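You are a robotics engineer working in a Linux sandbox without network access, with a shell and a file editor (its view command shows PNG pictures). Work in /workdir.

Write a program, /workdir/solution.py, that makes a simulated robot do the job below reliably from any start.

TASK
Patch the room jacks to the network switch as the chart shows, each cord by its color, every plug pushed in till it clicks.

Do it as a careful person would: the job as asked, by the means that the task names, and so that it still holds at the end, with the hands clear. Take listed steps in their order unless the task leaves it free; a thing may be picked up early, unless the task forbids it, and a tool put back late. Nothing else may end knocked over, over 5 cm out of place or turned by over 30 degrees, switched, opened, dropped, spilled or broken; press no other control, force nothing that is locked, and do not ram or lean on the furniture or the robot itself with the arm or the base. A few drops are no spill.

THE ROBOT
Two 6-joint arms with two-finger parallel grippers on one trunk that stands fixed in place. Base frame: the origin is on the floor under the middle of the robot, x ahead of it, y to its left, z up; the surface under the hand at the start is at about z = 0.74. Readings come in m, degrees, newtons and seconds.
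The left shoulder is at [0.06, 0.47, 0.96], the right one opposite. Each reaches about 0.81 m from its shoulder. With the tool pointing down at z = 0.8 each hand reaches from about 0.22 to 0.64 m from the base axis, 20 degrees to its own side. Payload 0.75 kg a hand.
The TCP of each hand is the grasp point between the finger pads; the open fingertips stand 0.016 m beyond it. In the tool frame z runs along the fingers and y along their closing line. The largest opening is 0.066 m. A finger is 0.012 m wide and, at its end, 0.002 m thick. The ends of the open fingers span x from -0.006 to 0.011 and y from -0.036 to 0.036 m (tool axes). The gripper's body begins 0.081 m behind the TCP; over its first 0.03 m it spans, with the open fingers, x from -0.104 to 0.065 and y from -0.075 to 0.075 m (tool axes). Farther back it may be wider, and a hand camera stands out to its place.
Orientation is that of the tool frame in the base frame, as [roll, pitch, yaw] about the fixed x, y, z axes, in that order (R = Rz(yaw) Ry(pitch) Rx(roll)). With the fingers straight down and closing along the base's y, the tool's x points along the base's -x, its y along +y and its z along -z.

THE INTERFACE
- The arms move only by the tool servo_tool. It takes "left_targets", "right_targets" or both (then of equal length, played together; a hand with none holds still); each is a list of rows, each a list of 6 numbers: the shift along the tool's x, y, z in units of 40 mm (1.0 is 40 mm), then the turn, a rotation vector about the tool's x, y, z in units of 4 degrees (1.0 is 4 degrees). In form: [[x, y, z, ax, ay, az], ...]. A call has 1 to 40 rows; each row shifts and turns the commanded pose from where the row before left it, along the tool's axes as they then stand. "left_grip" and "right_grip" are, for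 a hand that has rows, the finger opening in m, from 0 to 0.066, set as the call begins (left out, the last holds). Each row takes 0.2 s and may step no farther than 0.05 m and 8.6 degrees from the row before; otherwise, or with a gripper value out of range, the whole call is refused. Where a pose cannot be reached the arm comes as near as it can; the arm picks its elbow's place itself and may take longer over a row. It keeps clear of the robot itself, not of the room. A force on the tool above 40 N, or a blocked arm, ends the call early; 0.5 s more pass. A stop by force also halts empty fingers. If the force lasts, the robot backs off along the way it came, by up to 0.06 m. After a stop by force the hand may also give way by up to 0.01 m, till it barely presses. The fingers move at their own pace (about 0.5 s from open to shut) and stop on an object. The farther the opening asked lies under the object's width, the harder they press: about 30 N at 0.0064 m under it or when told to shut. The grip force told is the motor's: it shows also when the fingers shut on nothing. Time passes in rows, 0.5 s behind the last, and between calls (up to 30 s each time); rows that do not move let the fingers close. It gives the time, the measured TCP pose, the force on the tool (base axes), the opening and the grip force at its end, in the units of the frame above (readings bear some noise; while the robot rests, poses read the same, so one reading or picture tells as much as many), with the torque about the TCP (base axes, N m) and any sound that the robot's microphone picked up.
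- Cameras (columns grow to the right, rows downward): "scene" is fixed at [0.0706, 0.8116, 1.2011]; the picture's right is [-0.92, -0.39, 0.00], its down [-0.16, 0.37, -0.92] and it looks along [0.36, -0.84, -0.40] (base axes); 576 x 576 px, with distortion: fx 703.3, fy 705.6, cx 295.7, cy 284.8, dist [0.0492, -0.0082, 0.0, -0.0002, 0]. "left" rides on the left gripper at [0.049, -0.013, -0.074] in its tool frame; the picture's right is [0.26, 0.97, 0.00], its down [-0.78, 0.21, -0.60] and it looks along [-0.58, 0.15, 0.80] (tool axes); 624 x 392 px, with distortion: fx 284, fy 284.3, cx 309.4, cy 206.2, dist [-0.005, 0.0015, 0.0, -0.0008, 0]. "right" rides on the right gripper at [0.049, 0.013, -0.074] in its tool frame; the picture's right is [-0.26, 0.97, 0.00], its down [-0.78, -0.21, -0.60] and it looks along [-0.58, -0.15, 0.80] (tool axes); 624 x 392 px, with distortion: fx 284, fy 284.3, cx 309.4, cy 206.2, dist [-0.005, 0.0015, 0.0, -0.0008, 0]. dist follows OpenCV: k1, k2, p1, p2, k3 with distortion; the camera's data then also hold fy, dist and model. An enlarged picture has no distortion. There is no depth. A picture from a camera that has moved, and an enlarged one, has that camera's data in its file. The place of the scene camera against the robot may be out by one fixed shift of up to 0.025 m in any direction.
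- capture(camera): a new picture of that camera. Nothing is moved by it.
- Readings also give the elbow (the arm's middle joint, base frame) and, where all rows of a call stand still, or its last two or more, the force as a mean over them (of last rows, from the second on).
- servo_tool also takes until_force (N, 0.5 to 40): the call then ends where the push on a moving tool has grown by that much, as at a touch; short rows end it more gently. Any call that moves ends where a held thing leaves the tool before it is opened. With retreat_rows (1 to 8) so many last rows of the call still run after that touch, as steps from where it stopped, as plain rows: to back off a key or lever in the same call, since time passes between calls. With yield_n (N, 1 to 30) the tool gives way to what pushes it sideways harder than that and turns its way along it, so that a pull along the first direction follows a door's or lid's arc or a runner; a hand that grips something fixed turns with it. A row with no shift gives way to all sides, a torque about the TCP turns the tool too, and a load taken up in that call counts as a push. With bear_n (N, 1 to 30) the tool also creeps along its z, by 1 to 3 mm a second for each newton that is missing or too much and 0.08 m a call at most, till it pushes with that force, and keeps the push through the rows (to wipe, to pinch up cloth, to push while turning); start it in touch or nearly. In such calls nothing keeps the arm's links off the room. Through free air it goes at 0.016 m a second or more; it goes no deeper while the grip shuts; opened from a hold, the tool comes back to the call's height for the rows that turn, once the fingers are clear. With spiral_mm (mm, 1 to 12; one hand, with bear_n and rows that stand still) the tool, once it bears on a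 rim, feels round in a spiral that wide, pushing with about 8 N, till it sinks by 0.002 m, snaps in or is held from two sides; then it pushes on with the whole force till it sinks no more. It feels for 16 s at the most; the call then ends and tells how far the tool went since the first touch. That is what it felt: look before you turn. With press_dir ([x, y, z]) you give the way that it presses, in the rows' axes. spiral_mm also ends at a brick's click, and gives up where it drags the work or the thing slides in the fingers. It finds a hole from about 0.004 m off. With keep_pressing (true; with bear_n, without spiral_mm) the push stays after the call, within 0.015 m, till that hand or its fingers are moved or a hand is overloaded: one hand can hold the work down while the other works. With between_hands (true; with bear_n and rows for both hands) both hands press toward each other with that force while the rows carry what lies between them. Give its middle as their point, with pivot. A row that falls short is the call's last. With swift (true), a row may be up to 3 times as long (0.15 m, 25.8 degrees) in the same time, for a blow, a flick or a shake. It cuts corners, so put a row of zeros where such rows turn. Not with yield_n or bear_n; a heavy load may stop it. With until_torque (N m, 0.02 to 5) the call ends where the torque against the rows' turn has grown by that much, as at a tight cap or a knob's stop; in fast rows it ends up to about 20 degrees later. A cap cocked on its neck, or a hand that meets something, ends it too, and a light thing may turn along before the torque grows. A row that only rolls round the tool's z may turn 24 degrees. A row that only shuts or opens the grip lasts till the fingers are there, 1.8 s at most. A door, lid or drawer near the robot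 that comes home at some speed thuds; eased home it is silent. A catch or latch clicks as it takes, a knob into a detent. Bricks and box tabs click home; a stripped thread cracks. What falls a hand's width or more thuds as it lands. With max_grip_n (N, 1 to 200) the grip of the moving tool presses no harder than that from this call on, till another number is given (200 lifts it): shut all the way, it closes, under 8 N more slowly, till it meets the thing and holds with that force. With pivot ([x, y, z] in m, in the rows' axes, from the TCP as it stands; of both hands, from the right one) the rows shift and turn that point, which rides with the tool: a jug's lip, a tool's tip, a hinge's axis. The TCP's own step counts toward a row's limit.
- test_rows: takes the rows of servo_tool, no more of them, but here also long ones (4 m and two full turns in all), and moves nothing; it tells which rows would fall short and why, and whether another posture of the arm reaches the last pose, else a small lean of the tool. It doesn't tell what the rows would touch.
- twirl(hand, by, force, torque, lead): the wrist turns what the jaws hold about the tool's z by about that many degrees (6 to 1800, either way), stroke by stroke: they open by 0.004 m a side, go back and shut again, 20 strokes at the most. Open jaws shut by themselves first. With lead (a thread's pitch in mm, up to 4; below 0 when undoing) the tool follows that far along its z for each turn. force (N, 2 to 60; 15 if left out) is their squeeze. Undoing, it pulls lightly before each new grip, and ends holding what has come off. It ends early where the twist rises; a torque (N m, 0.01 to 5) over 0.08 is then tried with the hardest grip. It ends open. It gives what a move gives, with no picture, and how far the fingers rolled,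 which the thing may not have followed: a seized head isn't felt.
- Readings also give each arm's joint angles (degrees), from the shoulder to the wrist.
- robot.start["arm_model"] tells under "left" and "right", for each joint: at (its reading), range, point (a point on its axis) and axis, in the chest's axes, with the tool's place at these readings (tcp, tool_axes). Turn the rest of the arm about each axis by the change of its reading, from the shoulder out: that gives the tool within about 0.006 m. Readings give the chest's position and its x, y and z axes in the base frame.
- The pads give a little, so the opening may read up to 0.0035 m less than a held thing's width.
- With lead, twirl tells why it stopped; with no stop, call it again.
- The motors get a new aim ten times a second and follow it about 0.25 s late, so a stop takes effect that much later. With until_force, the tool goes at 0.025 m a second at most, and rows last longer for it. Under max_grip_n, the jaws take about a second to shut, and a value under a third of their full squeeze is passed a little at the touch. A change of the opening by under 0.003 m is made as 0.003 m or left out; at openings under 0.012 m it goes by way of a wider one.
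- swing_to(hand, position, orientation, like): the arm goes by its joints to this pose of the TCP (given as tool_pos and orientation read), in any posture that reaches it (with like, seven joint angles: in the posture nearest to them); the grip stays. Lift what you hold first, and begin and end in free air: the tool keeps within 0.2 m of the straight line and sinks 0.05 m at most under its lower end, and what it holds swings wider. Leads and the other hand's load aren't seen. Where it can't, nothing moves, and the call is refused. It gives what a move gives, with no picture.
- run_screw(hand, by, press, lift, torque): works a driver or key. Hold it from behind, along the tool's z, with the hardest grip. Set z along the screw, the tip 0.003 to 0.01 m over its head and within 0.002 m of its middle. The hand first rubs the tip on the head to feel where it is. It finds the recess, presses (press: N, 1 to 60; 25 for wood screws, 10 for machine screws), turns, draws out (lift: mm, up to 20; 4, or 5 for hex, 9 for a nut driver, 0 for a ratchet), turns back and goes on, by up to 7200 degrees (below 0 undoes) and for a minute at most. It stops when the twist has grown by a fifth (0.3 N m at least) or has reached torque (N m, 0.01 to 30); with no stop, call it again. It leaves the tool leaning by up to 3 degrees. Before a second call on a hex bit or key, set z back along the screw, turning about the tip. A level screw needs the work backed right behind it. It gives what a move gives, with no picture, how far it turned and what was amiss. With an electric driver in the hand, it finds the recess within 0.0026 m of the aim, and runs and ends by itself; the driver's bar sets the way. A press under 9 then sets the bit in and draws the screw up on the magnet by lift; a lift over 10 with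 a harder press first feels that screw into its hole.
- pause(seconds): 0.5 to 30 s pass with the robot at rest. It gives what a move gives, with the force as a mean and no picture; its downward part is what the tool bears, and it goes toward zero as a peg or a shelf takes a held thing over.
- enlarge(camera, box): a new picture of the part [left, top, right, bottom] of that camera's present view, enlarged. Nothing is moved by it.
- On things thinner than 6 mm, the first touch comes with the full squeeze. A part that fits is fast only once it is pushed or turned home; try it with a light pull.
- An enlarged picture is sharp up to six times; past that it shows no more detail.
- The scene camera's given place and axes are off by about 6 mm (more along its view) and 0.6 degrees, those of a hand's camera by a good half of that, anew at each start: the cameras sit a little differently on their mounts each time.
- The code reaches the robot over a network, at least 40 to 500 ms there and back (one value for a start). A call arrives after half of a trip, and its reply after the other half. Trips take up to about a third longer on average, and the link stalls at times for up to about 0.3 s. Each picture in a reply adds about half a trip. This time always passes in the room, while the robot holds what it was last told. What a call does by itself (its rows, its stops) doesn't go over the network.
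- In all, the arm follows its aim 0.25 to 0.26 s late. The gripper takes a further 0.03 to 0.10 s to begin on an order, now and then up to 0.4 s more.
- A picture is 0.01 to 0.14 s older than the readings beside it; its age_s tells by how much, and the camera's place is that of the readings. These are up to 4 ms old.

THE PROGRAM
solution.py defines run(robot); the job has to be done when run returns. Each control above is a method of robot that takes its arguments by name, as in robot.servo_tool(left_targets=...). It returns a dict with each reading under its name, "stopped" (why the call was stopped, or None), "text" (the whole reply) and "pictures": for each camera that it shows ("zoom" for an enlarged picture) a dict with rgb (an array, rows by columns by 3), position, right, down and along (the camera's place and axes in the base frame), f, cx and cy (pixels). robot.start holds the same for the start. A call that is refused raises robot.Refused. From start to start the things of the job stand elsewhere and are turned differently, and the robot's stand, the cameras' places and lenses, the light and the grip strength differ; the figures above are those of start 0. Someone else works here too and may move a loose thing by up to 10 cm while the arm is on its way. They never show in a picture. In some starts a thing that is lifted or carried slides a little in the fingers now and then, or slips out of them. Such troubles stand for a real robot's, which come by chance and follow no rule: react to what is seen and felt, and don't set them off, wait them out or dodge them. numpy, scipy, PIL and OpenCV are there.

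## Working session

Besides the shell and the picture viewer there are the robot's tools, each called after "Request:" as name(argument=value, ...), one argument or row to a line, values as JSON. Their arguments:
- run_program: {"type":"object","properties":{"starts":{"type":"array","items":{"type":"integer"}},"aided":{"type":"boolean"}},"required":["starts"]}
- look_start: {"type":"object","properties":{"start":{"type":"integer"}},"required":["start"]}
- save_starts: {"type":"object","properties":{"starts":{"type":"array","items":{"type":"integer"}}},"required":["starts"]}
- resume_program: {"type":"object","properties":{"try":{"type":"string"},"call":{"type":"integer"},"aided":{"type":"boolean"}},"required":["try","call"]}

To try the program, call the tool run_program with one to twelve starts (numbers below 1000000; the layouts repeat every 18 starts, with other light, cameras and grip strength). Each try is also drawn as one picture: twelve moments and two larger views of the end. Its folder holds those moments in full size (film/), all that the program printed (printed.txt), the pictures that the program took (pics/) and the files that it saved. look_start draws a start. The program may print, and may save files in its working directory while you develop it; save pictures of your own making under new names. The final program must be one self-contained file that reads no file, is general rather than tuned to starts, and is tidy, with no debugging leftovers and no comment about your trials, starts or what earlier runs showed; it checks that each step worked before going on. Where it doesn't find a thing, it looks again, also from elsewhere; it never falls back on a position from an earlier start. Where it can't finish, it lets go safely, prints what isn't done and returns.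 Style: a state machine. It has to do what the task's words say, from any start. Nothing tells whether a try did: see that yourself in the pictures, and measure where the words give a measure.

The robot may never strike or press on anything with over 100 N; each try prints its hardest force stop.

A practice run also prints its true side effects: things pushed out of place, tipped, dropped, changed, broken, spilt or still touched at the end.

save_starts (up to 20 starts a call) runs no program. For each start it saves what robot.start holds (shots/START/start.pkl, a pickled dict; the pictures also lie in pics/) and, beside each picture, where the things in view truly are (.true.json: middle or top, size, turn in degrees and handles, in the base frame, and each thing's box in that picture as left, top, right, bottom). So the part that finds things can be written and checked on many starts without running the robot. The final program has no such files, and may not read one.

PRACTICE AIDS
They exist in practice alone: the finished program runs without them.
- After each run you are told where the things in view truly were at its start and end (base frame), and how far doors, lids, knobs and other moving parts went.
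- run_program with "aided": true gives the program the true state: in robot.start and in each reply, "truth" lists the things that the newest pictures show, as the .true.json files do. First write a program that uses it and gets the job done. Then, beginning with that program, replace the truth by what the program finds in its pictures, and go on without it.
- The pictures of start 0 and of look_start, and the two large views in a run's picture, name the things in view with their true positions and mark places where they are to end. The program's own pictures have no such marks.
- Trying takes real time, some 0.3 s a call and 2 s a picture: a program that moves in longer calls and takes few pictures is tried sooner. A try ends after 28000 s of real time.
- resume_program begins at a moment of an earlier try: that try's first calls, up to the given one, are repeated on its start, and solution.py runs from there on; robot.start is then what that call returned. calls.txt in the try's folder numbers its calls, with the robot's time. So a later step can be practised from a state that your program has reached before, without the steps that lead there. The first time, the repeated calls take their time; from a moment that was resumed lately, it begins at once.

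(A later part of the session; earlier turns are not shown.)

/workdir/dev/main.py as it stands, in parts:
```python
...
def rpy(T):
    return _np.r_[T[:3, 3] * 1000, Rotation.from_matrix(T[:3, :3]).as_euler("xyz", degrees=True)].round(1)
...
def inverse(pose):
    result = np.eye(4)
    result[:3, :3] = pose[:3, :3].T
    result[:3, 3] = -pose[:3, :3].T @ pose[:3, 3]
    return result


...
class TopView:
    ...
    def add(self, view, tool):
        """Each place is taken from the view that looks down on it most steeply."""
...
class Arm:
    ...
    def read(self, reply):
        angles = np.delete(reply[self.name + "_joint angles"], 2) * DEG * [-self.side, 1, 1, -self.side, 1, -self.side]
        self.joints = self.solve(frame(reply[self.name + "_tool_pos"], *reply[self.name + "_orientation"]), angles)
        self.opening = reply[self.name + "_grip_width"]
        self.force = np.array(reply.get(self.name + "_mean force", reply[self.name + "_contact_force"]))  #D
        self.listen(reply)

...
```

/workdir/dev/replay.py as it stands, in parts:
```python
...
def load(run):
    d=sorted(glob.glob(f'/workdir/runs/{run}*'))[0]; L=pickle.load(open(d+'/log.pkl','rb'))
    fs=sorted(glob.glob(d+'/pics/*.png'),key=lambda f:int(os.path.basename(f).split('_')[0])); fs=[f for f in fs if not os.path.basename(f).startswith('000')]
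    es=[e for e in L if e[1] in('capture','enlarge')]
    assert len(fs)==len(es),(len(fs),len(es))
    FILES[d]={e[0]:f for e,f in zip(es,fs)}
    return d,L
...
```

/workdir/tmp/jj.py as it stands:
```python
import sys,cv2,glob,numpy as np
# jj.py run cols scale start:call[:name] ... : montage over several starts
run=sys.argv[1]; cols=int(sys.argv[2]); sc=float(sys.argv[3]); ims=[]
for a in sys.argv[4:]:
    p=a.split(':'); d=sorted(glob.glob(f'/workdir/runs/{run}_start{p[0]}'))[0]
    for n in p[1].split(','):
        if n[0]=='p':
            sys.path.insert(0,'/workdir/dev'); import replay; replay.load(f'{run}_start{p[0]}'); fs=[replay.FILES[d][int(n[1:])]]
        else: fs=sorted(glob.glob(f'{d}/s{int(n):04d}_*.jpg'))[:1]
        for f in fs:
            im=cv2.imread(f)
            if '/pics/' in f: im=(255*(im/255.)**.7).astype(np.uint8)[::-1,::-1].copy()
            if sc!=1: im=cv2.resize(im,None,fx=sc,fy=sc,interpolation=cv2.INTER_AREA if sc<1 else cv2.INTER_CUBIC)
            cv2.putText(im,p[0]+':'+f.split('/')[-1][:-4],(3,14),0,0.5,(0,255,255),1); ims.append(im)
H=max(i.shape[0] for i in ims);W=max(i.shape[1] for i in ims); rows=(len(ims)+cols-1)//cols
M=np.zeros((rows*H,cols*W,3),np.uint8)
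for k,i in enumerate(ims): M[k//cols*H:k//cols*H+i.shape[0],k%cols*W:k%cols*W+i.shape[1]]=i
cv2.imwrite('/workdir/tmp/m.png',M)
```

```bash
cd /workdir; cat > tmp/rol.py <<'EOF'
import sys,re,glob,pickle,numpy as np
sys.path.insert(0,'/workdir/dev')
import main as M
rows=[]
for d in sorted(glob.glob('/workdir/runs/03*')):
    try: L=open(d+'/log.txt').read().split('\n'); log=pickle.load(open(d+'/log.pkl','rb'))
    except Exception as e: continue
    tabs=[(n,o) for n,k,name,o in log if k=='keep' and name=='table']
    plan=None; done=set(); closed=None
    for j,l in enumerate(L):
        l=re.sub(r'\s+',' ',l.strip())
        if ' PLAN ' in l:
            plan=re.match(r'\[(\d+)\] PLAN (\w)\w+ (\w+) \[(.*?)\] jack (\d+) grasp \[(.*?)\] (\d+) rest (None|\[.*?\])(.*)',l)
        elif ' closed ' in l: closed=float(l.split()[2])*1000
        elif 'STATE release' in l and plan: done.add(plan[3])
        elif 'STATE lay_down' in l and plan and plan[3] in done:
            m=plan; n=int(l.split(']')[0][1:]); col=m[3]
            t=next((o for k,o in tabs if k>=n),None)
            if t is None or 'VAGUE' in m[9]: continue
            f=lambda s:np.array([float(x) for x in s.strip('[]').split()])
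            a=f(m[4]); r=f(m[8])
            p1=[np.r_[M.rpy(M.inverse(t[0])@p[1])[[0,1,5]],p[2]] for p in t[2] if p[0]==col and p[3]]
            tag=m[9].split()[1:]; roll=next((int(x[4:]) for x in tag if x.startswith('ROLL')),0); kind=next((x for x in tag if x[:4] in('CONE','TAIL')),'BOOT')
            jack=[k for k,c in t[1].items() if c==col]
            rows.append((abs(roll)>25,kind[:4]+('s' if kind[:4]=='CONE' and kind!='CONE0' else ''),d.split('/')[-1].replace('_start',':'),m[1],col[0],jack,roll,kind,round(closed,1),a[[0,1,5]],r[[0,1,5]],p1[0] if p1 else None))
i=lambda v:'-' if v is None else ','.join('%d'%x for x in v)
for r in sorted(rows,key=lambda r:r[:2]):
    if r[0] or (r[-1] is not None and abs(r[-1][3])>25): print(*r[2:9],i(r[9]),'>',i(r[10]),'=',i(r[11]))
import collections
print(collections.Counter((r[0],r[1],'-' if r[-1] is None else abs(r[-1][3])<25) for r in rows))
EOF
python3 tmp/rol.py 2>&1 | cut -c1-400
```

```text
031:50 790 r [1] 0 BOOT 12.8 -113,-85,-87 > -115,-120,-62 = -130,-95,-91,31
035:70 585 y [5] 0 CONE0 7.4 -204,-237,-135 > -100,-280,-110 = -95,-276,-109,-177
030:47 1079 y [5] 0 CONE 7.0 -108,-56,-50 > -130,-100,-25 = -89,-68,-54,171
030:48 353 g [7] 0 CONE 9.2 -138,6,107 > -115,140,82 = -114,137,76,-44
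031:50 539 r [1] 0 CONE 7.2 -145,-78,-98 > -145,-120,-73 = -9,135,-33,69
031:50 753 r [1] 0 CONE 7.4 -119,-88,-91 > -115,-120,-41 = -113,-85,-87,53
031:50 929 r [1] 0 CONE 7.4 -101,-87,-85 > -115,-120,-60 = -127,-107,-93,32
031:54 637 b [6] 0 CONE 7.7 -203,64,163 > -190,120,88 = -236,66,158,178
031:54 694 b [6] 0 CONE 7.7 -141,144,115 > -115,200,90 = -120,184,99,-179
031:54 747 b [6] 0 CONE 7.9 -123,185,101 > -115,240,101 = -109,229,95,138
031:54 857 b [6] 0 CONE 7.6 -143,215,102 > -100,200,102 = -99,188,97,-179
031:56 532 r [1] 0 CONE 7.1 -191,66,-89 > -145,-80,-89 = -131,-72,-48,38
031:58 514 y [5] 0 CONE 6.0 -155,64,-120 > -190,-80,-95 = -169,-69,-72,26
031:61 609 y [5] 0 CONE 7.1 -104,-157,-52 > -115,-180,-2 = -129,-182,-55,89
031:61 719 y [5] 0 CONE 6.8 -105,-218,-56 > -160,-220,-106 = -139,-195,-67,85
031:61 891 y [5] 0 CONE 7.1 -132,-197,-71 > -115,-240,-46 = -78,-194,-53,81
031:61 969 y [5] 0 CONE 6.8 -70,-178,-45 > -130,-240,-45 = -122,-178,-63,69
031:61 1021 y [5] 0 CONE 7.1 -107,-184,-64 > -130,-240,-64 = -127,-199,-75,45
030:47 850 y [5] 0 TAIL107 2.2 -58,-36,1 > -115,-160,1 = -73,-12,26,162
030:47 876 y [5] 0 TAIL126 2.6 -73,-12,26 > -115,-140,1 = -86,-4,31,135
030:47 903 y [5] 0 TAIL115 3.6 -86,-4,31 > -115,-120,6 = -90,-53,-27,65
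030:47 946 y [5] 0 TAIL141 2.9 -84,-41,-33 > -115,-100,-83 = -101,-58,-59,78
030:47 1005 y [5] 0 TAIL119 1.4 -101,-58,-59 > -115,-120,-84 = -113,-53,-65,-33
030:47 1053 y [5] 0 TAIL116 1.4 -103,-50,-52 > -115,-100,-77 = -108,-56,-50,95
031:50 715 r [1] 0 TAIL48 1.6 -148,-84,-104 > -115,-100,-79 = -119,-88,-91,50
031:50 860 r [1] 0 TAIL49 1.8 -130,-95,-91 > -100,-100,-91 = -101,-87,-85,54
031:54 668 b [6] 0 TAIL48 2.5 -235,68,158 > -130,160,108 = -141,144,115,131
031:54 807 b [6] 0 TAIL43 2.5 -109,230,96 > -130,220,71 = -143,215,102,149
031:61 435 y [5] 0 TAIL42 2.5 -147,-2,-100 > -160,-80,-100 = -151,-56,-84,89
031:61 555 y [5] 0 TAIL60 2.8 -155,-53,-89 > -130,-100,-89 = -93,-73,-47,65
031:61 583 y [5] 0 TAIL75 1.9 -93,-73,-47 > -115,-180,-47 = -104,-157,-52,89
031:61 635 y [5] 0 TAIL47 2.5 -129,-182,-55 > -115,-240,-55 = -122,-179,-57,90
031:61 661 y [5] 0 TAIL47 2.5 -122,-179,-57 > -115,-240,-57 = -93,-225,-59,99
031:61 753 y [5] 0 TAIL47 2.2 -139,-195,-67 > -130,-240,-67 = -125,-211,-64,85
031:61 787 y [5] 0 TAIL46 2.2 -125,-211,-64 > -115,-260,-64 = -115,-201,-59,90
031:61 813 y [5] 0 TAIL46 2.2 -115,-201,-59 > -130,-240,-59 = -126,-197,-62,89
031:61 857 y [5] 0 TAIL47 2.5 -127,-201,-62 > -130,-240,-62 = -132,-197,-71,51
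031:61 995 y [5] 0 TAIL37 1.5 -122,-178,-63 > -130,-240,-63 = -107,-184,-64,54
035:63 476 y [5] 0 TAIL48 2.7 -26,-71,-56 > -115,-180,-56 = -132,-160,-84,30
035:79 180 r [1] 0 TAIL59 2.9 -41,96,-50 > -115,20,-75 = -98,20,-57,-158
035:59 1045 y [5] 174 BOOT 13.0 -233,-2,131 > -205,60,131 = -207,66,119,128
035:59 1073 y [5] 128 BOOT 11.8 -207,66,119 > -100,-240,94 = -114,-236,159,-172
035:70 610 y [5] -178 BOOT 13.1 -95,-276,-109 > -115,-260,-109 = -114,-256,-113,-178
035:70 663 y [5] 107 BOOT 12.2 -192,-131,-90 > -115,-120,-15 = -175,-127,-83,103
035:70 692 y [5] 101 BOOT 12.0 -177,-135,-86 > -115,-120,-11 = -241,-87,-131,102
035:70 838 y [5] -179 BOOT 12.9 -132,-285,-94 > -175,-40,5 = -257,4,-147,176
035:70 892 y [5] 177 BOOT 12.9 -257,4,-147 > -205,-40,-147 = -218,-55,-132,159
035:70 924 y [5] 159 BOOT 12.9 -218,-55,-132 > -160,80,-7 = -155,74,-23,-38
035:70 1091 y [5] 147 BOOT 13.3 -162,44,-55 > -115,80,-5 = -142,69,-33,136
035:70 1118 y [5] 136 BOOT 12.2 -142,69,-33 > -100,0,41 = -108,-6,8,138
035:70 1194 y [5] 142 BOOT 12.9 -98,-123,15 > -175,-200,-9 = -101,-88,28,115
035:70 1218 y [5] 116 BOOT 12.2 -101,-88,28 > -175,100,3 = -176,75,-19,96
035:79 210 g [7] 91 BOOT 12.0 -62,-219,-26 > -115,0,-1 = -107,7,10,64
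035:79 264 g [7] -175 BOOT 13.0 -53,-152,-34 > -130,20,-9 = -117,-5,48,-178
035:79 288 g [7] -179 BOOT 13.0 -117,-5,48 > -70,140,-1 = -198,78,101,91
035:59 1125 y [5] 107 CONE0 6.5 -189,-198,139 > -205,40,139 = -184,60,59,102
035:68 519 b [6] 145 CONE0 7.0 -137,-16,-41 > -115,140,-16 = -136,92,-66,-5
035:70 949 y [5] -39 CONE0 6.5 -155,74,-23 > -115,180,51 = -151,109,-48,137
035:70 1147 y [5] 139 CONE0 7.2 -108,-6,8 > -70,-160,8 = -98,-123,15,141
035:75 544 b [6] 45 CONE0 7.4 -74,210,86 > -190,60,86 = -120,142,41,-27
035:79 479 g [7] 28 CONE0 7.9 -109,-201,-20 > -115,-280,-45 = -76,-216,19,172
035:79 889 g [7] 156 CONE0 12.0 -168,23,77 > -130,-100,2 = -135,-68,17,70
035:79 988 g [7] 125 CONE0 7.0 -154,10,-71 > -130,160,3 = -232,44,-117,79
035:79 1014 g [7] 79 CONE0 6.0 -232,44,-117 > -115,-100,-17 = -160,-87,-74,-179
035:59 962 y [5] -179 CONE74 6.8 -253,-176,-173 > -190,-220,-173 = -190,-230,-151,177
035:59 990 y [5] 177 CONE-74 6.8 -190,-230,-151 > -145,-260,-101 = -201,-260,-142,178
035:59 1017 y [5] 179 CONE-74 7.1 -201,-260,-142 > -205,-100,-142 = -233,-2,131,173
035:59 1098 y [5] -173 CONE74 7.1 -114,-236,159 > -190,-200,159 = -189,-198,150,106
035:59 1152 y [5] 103 CONE-74 7.4 -184,60,59 > -115,0,84 = -151,-123,-34,18
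035:70 558 y [5] -179 CONE74 7.0 -256,-198,-159 > -205,-220,-159 = -204,-237,-135,-1
035:70 635 y [5] -179 CONE-74 6.8 -114,-256,-113 > -130,-120,-13 = -192,-131,-90,107
035:70 978 y [5] 137 CONE-74 7.6 -151,109,-48 > -130,100,1 = -137,76,-11,-14
035:70 1249 y [5] 96 CONE-74 6.7 -176,75,-19 > -85,-20,5 = -87,-25,-1,111
035:75 611 b [6] -45 CONE45 7.0 -109,148,33 > -205,180,83 = -199,180,92,0
035:79 238 g [7] 55 CONE-55 7.0 -97,5,21 > -85,-160,-3 = -53,-152,-34,-175
035:79 315 g [7] 91 CONE-74 7.0 -198,78,101 > -115,-200,1 = -
035:70 719 y [5] 102 TAIL45 1.5 -241,-87,-131 > -115,-280,-106 = -91,-278,-89,-179
035:70 788 y [5] -179 TAIL83 2.7 -91,-278,-89 > -130,-280,-89 = -117,-282,-85,-179
035:79 938 g [7] 74 TAIL49 3.1 -137,-67,18 > -85,60,-6 = -156,8,-64,-36
Counter({(False, 'TAIL', np.False_): 22, (False, 'BOOT', np.True_): 21, (False, 'CONEs', np.False_): 16, (True, 'BOOT', np.False_): 15, (False, 'TAIL', np.True_): 8, (True, 'CONE', np.False_): 8, (True, 'CONEs', np.False_): 7, (False, 'CONEs', np.True_): 6, (True, 'CONEs', np.True_): 4, (True, 'TAIL', np.False_): 3, (False, 'CONE', np.True_): 2, (False, 'BOOT', np.False_): 1, (True, 'CONE', np.Tru
```

```bash
cd /workdir; sed -n 45,162p src/10_geometry.py; grep -n "^def \|^class \|^    def " src/20_view.py | tr '\n' ';' | cut -c1-3500
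```

```text
FINGER_PARTS = (
    np.array([[0, -0.1, 16], [9.8, -0.1, 16], [10.2, 2.5, 16], [0, 2.5, 16], [-16, 4.4, -30],
              [20, 5.4, -30], [21, 24, -28], [-16, 24, -28]]) * MM,
    np.array([[-16, 4.4, -30], [20, 5.4, -30], [21, 33, -24], [-16, 33, -24], [-20, 6, -62],
              [20, 8.4, -62], [20, 52, -62], [-20, 52, -62], [20, 46, -34], [-20, 46, -34]]) * MM,
)


# ---------------------------------------------------------------- frames

def frame(position=(0, 0, 0), roll=0.0, pitch=0.0, yaw=0.0):
    """A 4 x 4 pose from a position and fixed-axis angles in degrees."""
    pose = np.eye(4)
    pose[:3, :3] = Rotation.from_euler("xyz", [roll, pitch, yaw], degrees=True).as_matrix()
    pose[:3, 3] = position
    return pose


def from_vector(vector):
    pose = np.eye(4)
    pose[:3, :3] = Rotation.from_rotvec(vector[3:]).as_matrix()
    pose[:3, 3] = vector[:3]
    return pose


def to_vector(pose):
    return np.concatenate([pose[:3, 3], Rotation.from_matrix(pose[:3, :3]).as_rotvec()])


def inverse(pose):
    result = np.eye(4)
    result[:3, :3] = pose[:3, :3].T
    result[:3, 3] = -pose[:3, :3].T @ pose[:3, 3]
    return result


def apply(pose, points):
    return np.asarray(points) @ pose[:3, :3].T + pose[:3, 3]


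def shifted(pose, shift):
    result = pose.copy()
    result[:3, 3] += shift
    return result


def unit(vectors):
    return vectors / (np.linalg.norm(vectors, axis=-1, keepdims=True) + 1e-12)


def heading(pose):
    return np.arctan2(pose[1, 0], pose[0, 0]) / DEG


def roll_of(pose):
    return np.arctan2(pose[2, 1], pose[2, 2]) / DEG


def pitch_of(pose):
    return -np.arcsin(np.clip(pose[2, 0], -1, 1)) / DEG


def wrap(degrees):
    return (degrees + 180) % 360 - 180


def ramp(values, low, high):
    return np.clip((values - low) / (high - low), 0, 1)


def grid(*axes):
    return np.stack(np.meshgrid(*axes, indexing="ij"), -1).reshape(-1, len(axes))


def corners(box):
    return grid(*np.asarray(box).T)


def slopes(function, place):
    """The function's derivatives by each coordinate of the place, one a row."""
    here = function(place)
    return np.array([(function(place + 1e-5 * axis) - here) / 1e-5 for axis in np.eye(len(place))])


def spread(shift_mm, turn_degrees):
    """Standard deviations of a pose: three shifts, then three turns."""
    return np.concatenate([np.ones(3) * shift_mm * MM, np.ones(3) * turn_degrees * DEG])


def behind_box(eye, points, box):
    """Which points the box hides from the eye."""
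    sight = points - eye + 1e-12
    near, far = (box[0] - eye) / sight, (box[1] - eye) / sight
    enter, leave = np.minimum(near, far).max(-1), np.maximum(near, far).min(-1)
    return (enter < leave) & (enter < 0.997) & (leave > 0)


def distance_to_box(points, box):
    """Each point's distance from the box; below 0 inside of it."""
    beyond = abs(points - box.mean(0)) - (box[1] - box[0]) / 2
    return np.linalg.norm(np.maximum(beyond, 0), axis=-1) + np.minimum(beyond.max(-1), 0)


def distance(first, second):
    return np.linalg.norm(first[:3, 3] - second[:3, 3])


def camera_pose(picture):
    u, _, v = np.linalg.svd(np.column_stack([picture["right"], picture["down"], picture["along"]]))
    pose = np.eye(4)
    pose[:3, :3], pose[:3, 3] = u @ v, picture["position"]
    return pose


def finger_points(points, side, opening):
    return (points + [0, opening / 2, 0]) * [1, side, 1]


3:class View:;6:    def __init__(self, picture, mount, opening, cast=(0.0, 0.0)):;23:    def hide(self, parts):;31:    def finger_cast(self):;37:    def project(self, points):;42:    def rays(self, pixels):;46:    def eye(self, pose):;50:    def likeness(self, name):;65:    def cords(self, colours):;71:    def of_colour(self, colour):;78:def sample(image, pixels):;87:class Edges:;93:    def __init__(self, points, tangents, outward, image, kind, least, masked=True):;97:    def normals(self, view, pose):;104:    def search(self, view, pose, reach):;130:def straight_edges(segments, spacing):;142:def fit_pose(views, outline, pose, deviations, reaches_mm, prior=None):;175:def best_shift(view, edges, pose, shifts):;192:def finger_edges(view, image, least):;200:def fit_fingers(views):;224:def jack_corners(jack):;229:def box_of(jacks):;233:def jack_edges(view, jacks, spacing=1.0 * MM):;242:def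 panel_outline(view, empty_jacks):;253:def jack_outline(jack, empty_jacks):;255:    def outline(view, _):;263:def match_jack(view, pose, wide):;279:def middle_in_sight(view, pose):;285:def dark_spots(view, tool):;302:def even_rows(places):;318:def panel_from_row(view, tool, places, row):;328:    def misfit(change):;336:def dark_jacks(view, pose):;345:def search_panel(view, tool):;370:def box_outline(eye, box, rounding, spacing):;389:def corner_outline(eye, box, rounding):;403:def cone_outline(eye, spacing):;414:def contact_outline():;423:def unhidden(eye, outline):;435:def plug_outlines(eye, spacing):;442:def plug_by_colour(colour):;443:    def outline(view, pose):;449:def plug_by_contrast(masked, depth=0.0):;451:    def outline(view, pose):;462:def rate_plug(view, colour, pose, shifts):;484:def shift_onto_plug(view, colour, pose, wide):;492:def turned(plug, roll=0.0, pitch=0.0, yaw=0.0):;497:def levelled(plug):;502:def match_plug(view, colour, level, angles, wide, depths):;514:def fit_plug(view, starts, deviations, masked=True, depth=0.0):;525:def contact_contrast(view, pose):;541:def right_way_round(view, pose):;548:def refit_plug(view, colour, pose, pitch=7.0):;556:def find_plug(view, tool, colour, pose, wide):;568:def fit_held_plug(view, pose, depth=0.0):;576:def shortfalls(view, panel, jacks):;590:def boot_places(view, tool, colour, middle, half_size):;606:def match_cord(view, colour, pose, wide):;619:class TopView:;627:    def __init__(self, panel):;634:    def add(self, view, tool):;643:    def at(self, image, points):;646:    def clutter(self, points, but=None):;650:    def follow(self, colour, starts, length, taken=np.zeros((0, 3))):;680:    def starts_at(self, plug):;686:    def tail(self, colour, plug, seated, length):;694:    def covers(self, colour, plug):;700: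    def far_end(self, colour, plug):;716:def near(points, others, reach):;720:def pose_along(before, place, after):;731:def lettering(view, pixels):;750:def jack_label(view, panel, jack):;755:def level_lines(mask):;768:def chart_cells(view, panel):;770:    def pixels_of(places):;774:    def whole(line):;795:def same_word(word, labels):;
```

```bash
cd /workdir; sed -n 1,228p src/20_view.py
```

```text
# ---------------------------------------------------------------- pictures

class View:
    """A hand camera's picture. It projects points that are given in that hand's tool frame."""

    def __init__(self, picture, mount, opening, cast=(0.0, 0.0)):
        self.matrix = np.array([[picture["f"], 0, picture["cx"]],
                                [0, picture.get("fy", picture["f"]), picture["cy"]], [0, 0, 1]])
        self.rgb = np.ascontiguousarray(picture["rgb"])
        if np.any(picture.get("dist", 0)):
            self.rgb = cv2.undistort(self.rgb, self.matrix, np.array(picture["dist"], float))
        self.size = np.array(self.rgb.shape[1::-1])
        self.focal, self.mount, self.opening = picture["f"], mount, opening
        smooth = cv2.GaussianBlur(self.rgb.astype(np.float32), (0, 0), 0.7) + 3
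        self.tone = np.sqrt(smooth)
        self.bright = self.tone.max(2)
        self.warm = np.log(smooth[..., 0] / smooth[..., 1]) - np.float32(cast[0])
        self.sallow = np.log(smooth[..., 1] / smooth[..., 2]) - np.float32(cast[1])
        self.maps = {}
        self.clear = np.pad(np.ones(self.size[::-1] - 4, np.float32), 2)
        self.hide(finger_points(part, side, opening) for side in (1, -1) for part in FINGER_PARTS)

    def hide(self, parts):
        """Marks what lies behind these convex parts (their corners in the tool frame) as out of sight."""
        mask = np.zeros(self.rgb.shape[:2], np.uint8)
        for part in parts:
            cv2.fillConvexPoly(mask, cv2.convexHull(self.project(part).round().astype(np.int32)), 1)
        margin = 2 * int(1 + 0.003 * self.focal) + 1
        self.clear = self.clear * (1 - cv2.dilate(mask, np.ones((margin, margin), np.uint8)))

    def finger_cast(self):
        """The camera's colour cast, as the black fingers show it."""
        inner = (cv2.erode(1 - self.clear, np.ones((25, 25), np.uint8)) > 0) & (self.bright < 9)
        red, green, blue = self.rgb[inner].mean(0) + 3
        return np.log(red / green), np.log(green / blue)

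    def project(self, points):
        local = apply(inverse(self.mount), points)
        pixels = local[..., :2] / np.maximum(local[..., 2:], 4 * MM)
        return np.clip(pixels * np.diag(self.matrix)[:2] + self.matrix[:2, 2], -30000, 30000)

    def rays(self, pixels):
        flat = (np.asarray(pixels, float) - self.matrix[:2, 2]) / np.diag(self.matrix)[:2]
        return np.concatenate([flat, np.ones_like(flat[..., :1])], -1) @ self.mount[:3, :3].T

    def eye(self, pose):
        """The camera's place in the frame of a thing whose pose in the tool frame is given."""
        return apply(inverse(pose), self.mount[:3, 3])

    def likeness(self, name):
        """How much each pixel has a cord's colour, a nose's grey or a finger's black (0 to 1)."""
        if name not in self.maps:
            warm, sallow = self.warm, self.sallow
            hue = np.hypot(warm + 0.03, sallow + 0.02)
            self.maps[name] = {
                "red": lambda: ramp(warm, 0.3, 0.55) * ramp(sallow, 0.55, 0.4),
                "green": lambda: ramp(warm, -0.05, -0.25) * ramp(sallow, 0.05, 0.2),
                "blue": lambda: ramp(warm + sallow, -0.2, -0.5) * ramp(sallow, -0.05, -0.2),
                "yellow": lambda: ramp(sallow, 0.45, 0.7) * ramp(abs(warm - 0.15), 0.3, 0.2),
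                "grey": lambda: ramp(hue, 0.26, 0.13) * ramp(self.bright, 6.0, 7.5),
                "black": lambda: ramp(hue, 0.3, 0.17) * ramp(self.bright, 9.0, 7.5),
            }[name]().astype(np.float32)
        return self.maps[name]

    def cords(self, colours):
        """1 where the picture shows something of these colours that is as thick as a cord."""
        coloured = np.maximum.reduce([self.likeness(colour) for colour in colours]) > 0.5
        size = 2 * int(0.5 + 0.004 * self.focal) + 1
        return cv2.morphologyEx(coloured.astype(np.uint8), cv2.MORPH_OPEN, np.ones((size, size), np.uint8)).astype(np.float32)

    def of_colour(self, colour):
        """This view with what lies behind cords of other colours out of sight."""
        view = copy.copy(self)
        view.clear = self.clear * (1 - cv2.dilate(self.cords(set(COLOURS) - {colour}), np.ones((3, 3), np.uint8)))
        return view


def sample(image, pixels):
    """The image's values at any array of pixel places; 0 outside of it."""
    flat = pixels.reshape(-1, 2).astype(np.float32)
    padded = np.zeros((-(-max(len(flat), 1) // 1024) * 1024, 2), np.float32)
    padded[:len(flat)] = flat
    values = cv2.remap(image, padded.reshape(-1, 1024, 2), None, cv2.INTER_LINEAR)
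    return values.reshape(-1, *image.shape[2:])[:len(flat)].reshape(*pixels.shape[:-1], *image.shape[2:])


class Edges:
    """Points on a model's edges and the way to recognise them in an image.

    kind: "step" (the image rises outward), "line" (a ridge) or "any" (a change of colour).
    """

    def __init__(self, points, tangents, outward, image, kind, least, masked=True):
        self.points, self.tangents, self.outward = points, tangents, outward
        self.image, self.kind, self.least, self.masked = image, kind, least, masked

    def normals(self, view, pose):
        pixels = view.project(apply(pose, self.points))
        along = view.project(apply(pose, self.points + 0.1 * MM * self.tangents)) - pixels
        away = view.project(apply(pose, self.points + 0.1 * MM * self.outward)) - pixels
        normals = unit(along[:, ::-1] * [1, -1])
        return pixels, normals * np.where((normals * away).sum(1) < 0, -1, 1)[:, None]

    def search(self, view, pose, reach):
        """Looks across each edge for its place in the image: points, pixels and normals found."""
        pixels, normals = self.normals(view, pose)
        radius = max(2.0, reach * view.focal / np.linalg.norm(self.points - view.eye(pose), axis=1).mean())
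        steps = np.arange(-radius - 2, radius + 2.01, 0.5)
        places = pixels[:, None] + steps[:, None] * normals[:, None]
        sideways = normals[:, None, ::-1] * [1, -1]
        profile = sum(sample(self.image, places + k * sideways) for k in (-1.5, 0, 1.5)) / 3
        if self.kind == "line":
            response = -8 * gaussian_filter1d(profile, 2.0, axis=1, order=2)
        else:
            response = 2 * gaussian_filter1d(profile, 1.4, axis=1, order=1)
        if self.kind == "any":
            response = np.linalg.norm(response, axis=2)
        usable = sample(view.clear if self.masked else np.ones_like(view.clear), places) > 0.99
        peak = np.zeros_like(usable)
        peak[:, 1:-1] = (response[:, 1:-1] >= response[:, :-2]) & (response[:, 1:-1] > response[:, 2:])
        rating = response * peak * usable * (abs(steps) <= radius) * (1 - 0.5 * (steps / (radius + 2)) ** 2)
        best = rating.argmax(1).clip(1, len(steps) - 2)
        before, at, after = (response[np.arange(len(best)), best + k] for k in (-1, 0, 1))
        offset = steps[best] + 0.25 * (before - after) / np.minimum(before - 2 * at + after, -1e-9)
        expected = usable[:, len(steps) // 2]
        found = expected & (rating.max(1) > self.least)
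        return self.points[found], (pixels + offset[:, None] * normals)[found], normals[found], expected.sum()


def straight_edges(segments, spacing):
    """Points, tangents and outward directions along (start, end, outward) segments."""
    points, tangents, outward = [], [], []
    for start, end, out in segments:
        start, end = np.asarray(start), np.asarray(end)
        count = max(3, int(np.linalg.norm(end - start) / spacing))
        points.append(start + (np.arange(count)[:, None] + 1) / (count + 1) * (end - start))
        tangents.append(np.tile(unit(end - start), (count, 1)))
        outward.append(np.tile(out, (count, 1)))
    return np.vstack(points), np.vstack(tangents), np.vstack(outward)


def fit_pose(views, outline, pose, deviations, reaches_mm, prior=None):
    """Fits a thing's pose in the tool frame to its edges.

    outline(view, pose) lists the Edges to look for. Returns the pose, the share of the expected
    edge points that were found where the pose puts them, and their number.
    """
    prior = pose if prior is None else prior
    good = expected = 0
    for reach in reaches_mm:
        matches = [(view, *edges.search(view, pose, reach * MM))
                   for view in views for edges in outline(view, pose) if len(edges.points)]
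        expected = sum(match[4] for match in matches)
        for _ in range(4):
            normal = np.diag(deviations ** -2.0)
            gradient = normal @ to_vector(inverse(prior) @ pose)
            good = 0
            for view, points, pixels, normals, _count in matches:
                to_camera = inverse(view.mount) @ pose
                local = apply(to_camera, points)
                depth = np.maximum(local[:, 2:], 4 * MM)
                error = ((view.project(apply(pose, points)) - pixels) * normals).sum(1)
                lever = np.hstack([normals, -(normals * local[:, :2]).sum(1, keepdims=True) / depth])
                lever = lever * view.focal / depth @ to_camera[:3, :3]
                jacobian = np.hstack([lever, np.cross(points, lever)])
                scale = np.maximum(0.5, 0.25 * reach * MM * view.focal / depth[:, 0])
                weight = 0.5 / (scale ** 2 + error ** 2) * (abs(error) < 6 * scale)
                normal += jacobian.T @ (jacobian * weight[:, None])
                gradient += jacobian.T @ (weight * error)
                good += (abs(error) < np.maximum(1.0, 0.15 * MM * view.focal / depth[:, 0])).sum()
            pose = pose @ from_vector(-np.linalg.solve(normal, gradient))
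    return pose, good / max(expected, 1), good


def best_shift(view, edges, pose, shifts):
    """Of the shifts (in the thing's frame), the one that lays its step edges best on the image's."""
    pixels, normals = edges.normals(view, pose)
    scale = view.focal / np.linalg.norm(edges.points - view.eye(pose), axis=1).mean()
    blur = max(0.8, 0.3 * MM * scale)
    smooth = cv2.GaussianBlur(edges.image, (0, 0), blur)
    slope = np.dstack(np.gradient(smooth)[::-1]) * (blur + 0.7)
    if edges.masked:
        slope = slope * view.clear[..., None]
    near = (abs(pixels - view.size / 2) < view.size / 2 + abs(shifts).max() * scale).all(1)
    places = view.project(apply(pose, edges.points[near] + shifts[:, None]))
    rating = np.clip((sample(slope.astype(np.float32), places) * normals[near]).sum(2) / edges.least, -1, 2).sum(1)
    return pose @ frame(shifts[rating.argmax()])


# ---------------------------------------------------------------- fingers

def finger_edges(view, image, least):
    segments = []
    for side in (1, -1):
        front, back, ridge = finger_points(np.array([TIP_FRONT, TIP_BACK, FINGER_RIDGE]), side, view.opening)
        segments += [(front, back, (0, -side, 0.3)), (front, (front + ridge) / 2, (0, -side, 0))]
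    return Edges(*straight_edges(segments, 0.8 * MM), image, "step", least, masked=False)


def fit_fingers(views):
    """Where the pictures show the fingers against where the mount puts them: a pose, and its quality."""
    shifts = grid(*[np.arange(-14, 14.1, 1.0) * MM] * 3)
    rating = np.zeros(len(shifts))
    for view in views:
        inside, outside = [], []
        for side in (1, -1):
            inside.append(finger_points(np.array([[1.5, 0.5, 15], [8.5, 0.7, 15], [5, 0.8, 14], [-1, 2, 9], [-3, 2.5, 3],
                                                  [10, 3, 9], [11, 6, 3]]) * MM, side, view.opening))
            outside.append(finger_points(np.array([[0, -1.5, 16], [5, -1.5, 16], [9.6, -1.5, 16], [-2.5, -1, 9],
                                                   [-4.5, -0.5, 3], [12, 0, 17.5], [14.5, 4, 15], [16, 8, 11]]) * MM,
                                         side, view.opening))
        for points, sign in ((np.vstack(inside), 1), (np.vstack(outside), -1)):
            rating += sign * sample(view.likeness("black"), view.project(points + shifts[:, None])).mean(1)
    pose = frame(shifts[(rating - np.linalg.norm(shifts, axis=1)).argmax()])
    pose, _, _ = fit_pose(views, lambda view, _: [finger_edges(view, -view.likeness("black"), 0.08)],
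                          pose, spread(5, 0.1), (2.0, 1.0))
    pose, share, _ = fit_pose(views, lambda view, _: [finger_edges(view, view.bright, 0.1)],
                              pose, spread(2, 0.35), (0.6, 0.3, 0.2))
    return pose, share


# ---------------------------------------------------------------- panel

def jack_corners(jack):
    half = JACK_HALF * [[1, -1], [-1, -1], [-1, 1], [1, 1]]
    return np.column_stack([np.zeros(4), JACK_Y[jack] + half[:, 0], half[:, 1]])
```

```bash
cd /workdir; sed -n 366,618p src/20_view.py
```

```text
# A plug's pose in the tool frame, the share of its outline that fits there, and how well its colours do.
Sighting = namedtuple("Sighting", "pose share rating")


def box_outline(eye, box, rounding, spacing):
    """The outline of a rounded box as the eye sees it: points, tangents and outward directions."""
    inner, segments = box + [[rounding], [-rounding]], []
    for along, first_side, second_side in itertools.product(range(3), (0, 1), (0, 1)):
        i, j = (along + 1) % 3, (along + 2) % 3
        start, end = inner[0].copy(), inner[1].copy()
        start[i] = end[i] = inner[first_side, i]
        start[j] = end[j] = inner[second_side, j]
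        sight = eye - start
        sign_i, sign_j = 2 * first_side - 1, 2 * second_side - 1
        if (sign_i * sight[i] > 0) == (sign_j * sight[j] > 0):
            continue
        out = np.zeros(3)
        out[i], out[j] = sight[j], -sight[i]
        out = unit(out) * np.sign(out[i] * sign_i + out[j] * sign_j)
        segments.append((start + rounding * out, end + rounding * out, out))
    return straight_edges(segments, spacing)


def corner_outline(eye, box, rounding):
    """The arcs at a rounded box's corners, as box_outline gives its sides."""
    inner = box + [[rounding], [-rounding]]
    sight = unit(eye - box.mean(0))
    first = unit(np.cross(sight, [0.3, 0.5, 0.8]))
    angles = np.arange(0, 360, 18)[:, None] * DEG
    outward = np.cos(angles) * first + np.sin(angles) * np.cross(sight, first)
    centres = np.where(outward > 0, inner[1], inner[0])
    sights = unit(eye - centres)
    outward = unit(outward - sights * (outward * sights).sum(1, keepdims=True))
    valid = (np.where(outward > 0, inner[1], inner[0]) == centres).all(1)
    return [part[valid] for part in (centres + rounding * outward, np.cross(sights, outward), outward)]


def cone_outline(eye, spacing):
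    """The sides of the cone behind the boot, and the rim of its end where that faces the eye."""
    out = unit(np.cross([1, 0, 0], eye))
    sides = straight_edges([([CONE[0, 0], 0, 0] + sign * out * CONE_RADII[0], [CONE[1, 0], 0, 0] + sign * out * CONE_RADII[1],
                             sign * out) for sign in (1, -1)], spacing)
    angles = np.linspace(-80, 80, int(7 * MM / spacing) if eye[0] < CONE[0, 0] else 0)[:, None] * DEG
    radial = np.sin(angles) * out + np.cos(angles) * np.cross(out, [1, 0, 0])
    rim = [CONE[0, 0], 0, 0] + CONE_RADII[0] * radial, np.cross([1, 0, 0], radial), radial
    return [np.vstack(parts) for parts in zip(sides, rim)]


def contact_outline():
    top, segments = NOSE[1, 2], []
    for y in CONTACT_Y:
        segments += [((CONTACT_X[0], y + side * 0.25 * MM, top), (CONTACT_X[1], y + side * 0.25 * MM, top), (0, side, 0))
                     for side in (1, -1)]
        segments.append(((CONTACT_X[0], y - 0.1 * MM, top), (CONTACT_X[0], y + 0.1 * MM, top), (-1, 0, 0)))
    return straight_edges(segments, 2 * MM)


def unhidden(eye, outline):
    """The part of an outline that the plug itself doesn't hide from the eye."""
    ray = outline[0][:, None] + unit(eye - outline[0])[:, None] * np.arange(0.7, 30, 1.0)[:, None] * MM
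    hidden = np.zeros(ray.shape[:2], bool)
    for box, rounding in ((BOOT, BOOT_ROUNDING), (NOSE, NOSE_ROUNDING)):
        beyond = abs(ray - box.mean(0)) - (box[1] - box[0]) / 2 + rounding
        hidden |= np.linalg.norm(np.maximum(beyond, 0), axis=2) < rounding - 0.1 * MM
    radius = np.interp(ray[..., 0], CONE[:, 0], CONE_RADII, left=CORD_RADIUS, right=0)
    hidden |= np.linalg.norm(ray[..., 1:], axis=2) < radius - 0.2 * MM
    return [part[~hidden.any(1)] for part in outline]


def plug_outlines(eye, spacing):
    """The visible outlines of the boot and of the nose."""
    nose = box_outline(eye, NOSE, NOSE_ROUNDING, spacing)
    return (unhidden(eye, box_outline(eye, BOOT, BOOT_ROUNDING, spacing)),
            unhidden(eye, [part[nose[0][:, 0] > 1 * MM] for part in nose]))


def plug_by_colour(colour):
    def outline(view, pose):
        boot, nose = plug_outlines(view.eye(pose), 1.0 * MM)
        return [Edges(*boot, -view.likeness(colour), "step", 0.05), Edges(*nose, -view.likeness("grey"), "step", 0.05)]
    return outline


def plug_by_contrast(masked, depth=0.0):
    """All edges of a plug whose nose may be this deep in a jack."""
    def outline(view, pose):
        eye = view.eye(pose)
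        boot, nose = plug_outlines(eye, 0.8 * MM)
        parts = [boot, unhidden(eye, cone_outline(eye, 1.0 * MM)), unhidden(eye, corner_outline(eye, BOOT, BOOT_ROUNDING))]
        edges = [Edges(*part, view.tone, "any", 0.1, masked) for part in parts + [nose] * (depth < 1.5 * MM)]
        if view.focal * MM > 6 * np.linalg.norm(eye) and eye[2] > BOOT[1, 2] and depth < 1.5 * MM:
            edges.append(Edges(*unhidden(eye, contact_outline()), view.tone[..., 2], "step", 0.1, masked))
        return edges
    return outline


def rate_plug(view, colour, pose, shifts):
    """How well a plug explains the picture (up to 1) at the pose, moved by each of the shifts (tool axes)."""
    eye = view.eye(pose)
    boot, nose = plug_outlines(eye, 3.5 * MM)
    in_boot = grid([-20, -14, -8, -3], [-4.5, 0, 4.5], [-3, 5]) * MM
    in_nose = grid([2, 5, 8, 11], [-4, 0, 4], [-2, 4]) * MM
    in_cone = grid([-34, -31, -28, -25], [-1, 1], [1]) * MM
    off_boot, off_nose = boot[0] + 2.2 * MM * boot[2], nose[0] + 2.2 * MM * nose[2]
    parts = ((in_boot[~behind_box(eye, in_boot, NOSE)], colour, 0.4),
             (in_nose[~behind_box(eye, in_nose, BOOT)], "grey", 0.45),
             (in_cone, colour, 0.15),
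             (off_boot[~behind_box(eye, off_boot, CONE)], colour, -0.45),
             (off_nose, colour, -0.1), (off_nose, "grey", -0.15))
    rating = np.zeros(len(shifts))
    for points, name, weight in parts:
        if len(points):
            pixels = view.project(apply(pose, points) + shifts[:, None])
            clear = sample(view.clear, pixels)
            rating += weight * (sample(view.likeness(name), pixels) * clear).sum(1) / np.maximum(clear.sum(1), 0.55 * len(points))
    return rating


def shift_onto_plug(view, colour, pose, wide):
    """The pose, shifted by up to that much to where a plug explains the picture best, and its rating."""
    shifts = grid(*[np.linspace(-wide, wide, 9)] * 3)
    rating = rate_plug(view, colour, pose, shifts)
    best = (rating - np.linalg.norm(shifts, axis=1)).argmax()
    return shifted(pose, shifts[best]), rating[best]


def turned(plug, roll=0.0, pitch=0.0, yaw=0.0):
    """A plug's pose, turned about the middle of its boot."""
    return plug @ frame(BOOT.mean(0), roll, pitch, yaw) @ frame(-BOOT.mean(0))


def levelled(plug):
    """A plug's pose with the boot where it is, but neither rolled nor pitched."""
    return frame(apply(plug, BOOT.mean(0)), yaw=heading(plug)) @ frame(-BOOT.mean(0))


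def match_plug(view, colour, level, angles, wide, depths):
    """Tries a level plug (tool frame) turned by each of the angles, and shifted across and along the line of sight.
    Gives the best pose for each, as (rating, pose), the best first."""
    sight = unit(apply(level, BOOT.mean(0)) - view.mount[:3, 3])
    across, steps = unit(np.cross(sight, view.mount[:3, 0])), np.arange(-wide, wide + 0.1 * MM, 2 * MM)
    shifts, found = grid(steps, steps, depths) @ [across, np.cross(sight, across), sight], []
    for pose in (turned(level, *each) for each in angles):
        rating = rate_plug(view, colour, pose, shifts)
        found.append((rating.max(), shifted(pose, shifts[rating.argmax()])))
    return sorted(found, key=lambda match: -match[0])


def fit_plug(view, starts, deviations, masked=True, depth=0.0):
    """The best fit of a plug (tool frame) from several start poses, and the share of its outline that fits."""
    best = (starts[0], 0.0)
    for start in starts:
        pose, share, count = fit_pose([view], plug_by_contrast(masked, depth), start, deviations, (1.2, 0.7, 0.4, 0.25, 0.25), starts[0])
        best = max(best, (pose, share * min(1.0, count / 40)), key=lambda fit: fit[1])
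        if best[1] > 0.8:
            break
    return best


def contact_contrast(view, pose):
    """How strongly the contacts' stripes show on the top of the nose; None if that isn't in sight."""
    across = np.linspace(-4, 4, 49) * MM
    points = grid(np.linspace(9.6, 12.2, 5) * MM, across, [NOSE[1, 2]])
    eye, pixels = view.eye(pose), view.project(apply(pose, points))
    hidden = behind_box(eye, points, BOOT) | (sample(view.clear, pixels) < 0.5)
    stripe = np.linalg.norm(pixels[6] - pixels[0])
    if eye[2] < 0.3 * np.linalg.norm(eye) or stripe < 3.5 or hidden.mean() > 0.6:
        return None
    tone = sample(view.tone[..., 2], pixels).reshape(5, -1)
    window = np.hanning(len(across)) * ~hidden.reshape(5, -1)
    mean = (tone * window).sum() / window.sum()
    waves = np.exp(2j * np.pi * across / (CONTACT_Y[1] - CONTACT_Y[0]))
    return 2 * abs(((tone - mean) * window * waves).sum(1)).sum() / window.sum() / mean


def right_way_round(view, pose):
    """The outline of a plug is the same upside down; its contacts tell which way it lies."""
    flipped = pose @ frame(roll=180)
    top, bottom = contact_contrast(view, pose), contact_contrast(view, flipped)
    return flipped if (top is not None and top < LEAST_CONTACT_CONTRAST) or (bottom or 0) > LEAST_CONTACT_CONTRAST else pose


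def refit_plug(view, colour, pose, pitch=7.0):
    """The Sighting of a plug whose pose is roughly known, and its pitch to within so many degrees."""
    deviations = spread(5, (8, pitch, 12))
    rough, _, _ = fit_pose([view], plug_by_colour(colour), pose, deviations, (3, 2, 1))
    fit, share = fit_plug(view, [rough, pose] + [rough @ frame((x * MM, 0, 0)) for x in (-2, 2)], deviations)
    return Sighting(fit, share, rate_plug(view, colour, fit, np.zeros((1, 3)))[0])


def find_plug(view, tool, colour, pose, wide):
    """The Sighting of a plug near the pose, which may also be rolled, propped up or hanging on other cords."""
    plain = refit_plug(view, colour, shift_onto_plug(view, colour, pose, wide)[0])
    found = [plain]
    if plain.share < 0.8 or plain.rating < 0.7:
        angles = grid((0, 30, 60), (-25, 0, 20, 40, 60), (-24, -12, 0, 12, 24))
        for _, start in match_plug(view, colour, inverse(tool) @ levelled(tool @ plain.pose), angles, 10 * MM, np.arange(-45, 16, 15) * MM)[:5]:
            found += [refit_plug(view, colour, start @ frame(roll=roll)) for roll in (0, 90)]
    best = max(found, key=lambda each: each.share + each.rating - (each is not plain) * (0.05 + max(0, 0.75 - each.share)))
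    return best._replace(pose=right_way_round(view, best.pose))


def fit_held_plug(view, pose, depth=0.0):
    """The plug may have slid between the pads, or swivelled about them."""
    pivot = frame(apply(inverse(pose), BETWEEN_TIPS) * [1, 0, 1])
    changes = sorted(itertools.product((0, -2, 2), (0, -2, 2), (0, -7, 7, -15, 15)), key=lambda c: abs(c[0]) + abs(c[1]) + abs(c[2]) / 4)
    starts = [pose @ pivot @ frame((x * MM, 0, z * MM), pitch=pitch) @ inverse(pivot) for x, z, pitch in changes]
    return fit_plug(view, starts, spread((3, 0.7, 3), (2, 8, 2)), masked=False, depth=depth)


def shortfalls(view, panel, jacks):
    """For those of the plugged jacks whose plugs show: how much farther each stands out than the deepest of them."""
    depths = {}
    for jack, colour in jacks.items():
        starts = [panel @ frame((depth - NOSE[1, 0], JACK_Y[jack], 0)) for depth in SEATED_DEPTH - np.array([0, -2, 2, 4, 6, 8, 10]) * MM]
        pose, share = fit_plug(view.of_colour(colour), starts, spread((3, 1.5, 0.1), (1, 2, 2)), depth=SEATED_DEPTH)
        boot = sample(view.likeness(colour), view.project(apply(pose, grid([-21, -17, -13, -9, -5], [-4, 0, 4], [6]) * MM))).mean()
        note("  seated", jack, colour, rpy(inverse(starts[0]) @ pose), round(share, 2), round(float(boot), 2))  #D
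        snap(f"seated{jack}", view, [(plugpts(view, pose), (0, 255, 255))])  #D
        if share > 0.55 and boot > 0.6:
            depths[jack] = (inverse(panel) @ pose)[0, 3]
    return {jack: max(depths.values()) - depth for jack, depth in depths.items()} if len(depths) > 1 else {}


def boot_places(view, tool, colour, middle, half_size):
    """Places on the table, within the given rectangle, where the colour lies thicker than a cord."""
    xs, ys = (np.arange(m - h, m + h, MM) for m, h in zip(middle, half_size))
    points = grid(xs, ys, [TABLE_Z + BOOT[1, 2]]).reshape(len(xs), len(ys), 3)
    seen = sample(view.likeness(colour) * view.clear, view.project(apply(inverse(tool), points)))
    thick = cv2.GaussianBlur(seen, (0, 0), 4.5)
    peaks = np.argwhere((thick == cv2.dilate(thick, np.ones((13, 13), np.uint8))) & (thick > 0.5))
    places = []
    for index in sorted(map(tuple, peaks), key=lambda at: -thick[at]):
        if all(np.linalg.norm(points[index] - other) > 7 * MM for other in places):
            places.append(points[index])
    return places


# ---------------------------------------------------------------- cords

def match_cord(view, colour, pose, wide):
    """The pose of a place on a cord, moved aside and turned onto the cord that shows there, and its rating (up to 1)."""
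    strips = grid([-5, -1.3, 0, 1.3, 5], np.linspace(-11, 11, 12), [-4])[:, [1, 0, 2]].reshape(5, -1, 3) * MM
    changes = grid(np.arange(-wide, wide + 0.1 * MM, 0.5 * MM), np.arange(-30, 31, 6))
    poses = [pose @ frame((0, aside, 0), yaw=yaw) for aside, yaw in changes]
    pixels = view.project(np.array([apply(each, strips) for each in poses]))
    clear = sample(view.clear, pixels)
    shares = (sample(view.likeness(colour), pixels) * clear).sum(2) / np.maximum(clear.sum(2), 7)
    rating = shares @ [-0.5, 0.33, 0.34, 0.33, -0.5]
    best = (rating - abs(changes) @ [8, 0.001]).argmax()
    return poses[best], rating[best]
```

```bash
cd /workdir; python3 - <<'EOF'
import pickle,numpy as np
L=pickle.load(open('/workdir/runs/035_start66/log.pkl','rb'))
m=L[0][3]['arm_model']['left']; print({k:v for k,v in m.items() if k in('range','at')})
EOF
for s in 59 63 70 78; do grep -h "unsure\|shortfall" runs/035_start$s/log.txt | cut -c1-200; done; grep -h " held " runs/035_start66/log.txt | head -5; ls runs/035_start66 | grep -E "held" | head -3; python3 tmp/jj.py 035 4 0.68 66:96,545,548,676,677,678,911,912
```

```text
{'at': [30.15, -12.6, 0.0, 111.13, -0.03, 81.96, 30.08], 'range': [[-175.0, 175.0], [-104.0, 70.0], [0.0, 0.0], [2.0, 178.0], [-175.0, 175.0], [-105.0, 126.0], [-175.0, 175.0]]}
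[1208]   unsure {8: 'red', 7: 'green', 5: 'yellow', 6: 'blue', 0: 'blue', 10: 'yellow'} lost []
[1210]   unsure {7: 'green', 5: 'yellow', 6: 'blue', 0: 'blue'} lost []
[1212]   unsure {7: 'green', 6: 'blue', 0: 'blue'} lost []
[1214]   unsure {0: 'blue'} lost []
[1216]   unsure {0: 'blue'} lost []
[1219]   unsure {} lost []
[532]   unsure {1: 'red', 8: 'red', 7: 'green', 3: 'green', 6: 'blue', 0: 'blue', 5: 'yellow', 10: 'yellow'} lost []
[534]   unsure {1: 'red', 8: 'red', 7: 'green', 3: 'green', 0: 'blue', 5: 'yellow'} lost []
[536]   unsure {1: 'red', 8: 'red', 7: 'green', 3: 'green', 0: 'blue', 5: 'yellow'} lost []
[538]   unsure {1: 'red', 8: 'red', 3: 'green', 0: 'blue', 5: 'yellow'} lost []
[540]   unsure {1: 'red', 8: 'red', 3: 'green', 0: 'blue', 5: 'yellow'} lost []
[542]   unsure {1: 'red', 8: 'red', 3: 'green', 0: 'blue', 5: 'yellow'} lost []
[545]   unsure {8: 'red'} lost []
[547]   unsure {8: 'red'} lost []
[549]   unsure {} lost []
[96]   held [-0.1  0.3  0.1 -0.3  0.3  0.6] 0.87 0.21573225700422313
[98]   held [-0.1  0.3  0.2 -0.3  0.3  1. ] 0.88 0.22318670114362987
[101]   held [-0.1  0.3  0.2 -0.2  0.3  0.9] 0.87 0.23344167955450354
[132]   held [-0.2  0.2 -0.4 -0.7  0.2  0.5] 0.89 0.27036468207895625
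[134]   held [-0.1  0.2 -0.5 -0.1  0.2 -0. ] 0.87 0.12832985527655347
s0096_held.jpg
s0098_held.jpg
s0101_held.jpg
```

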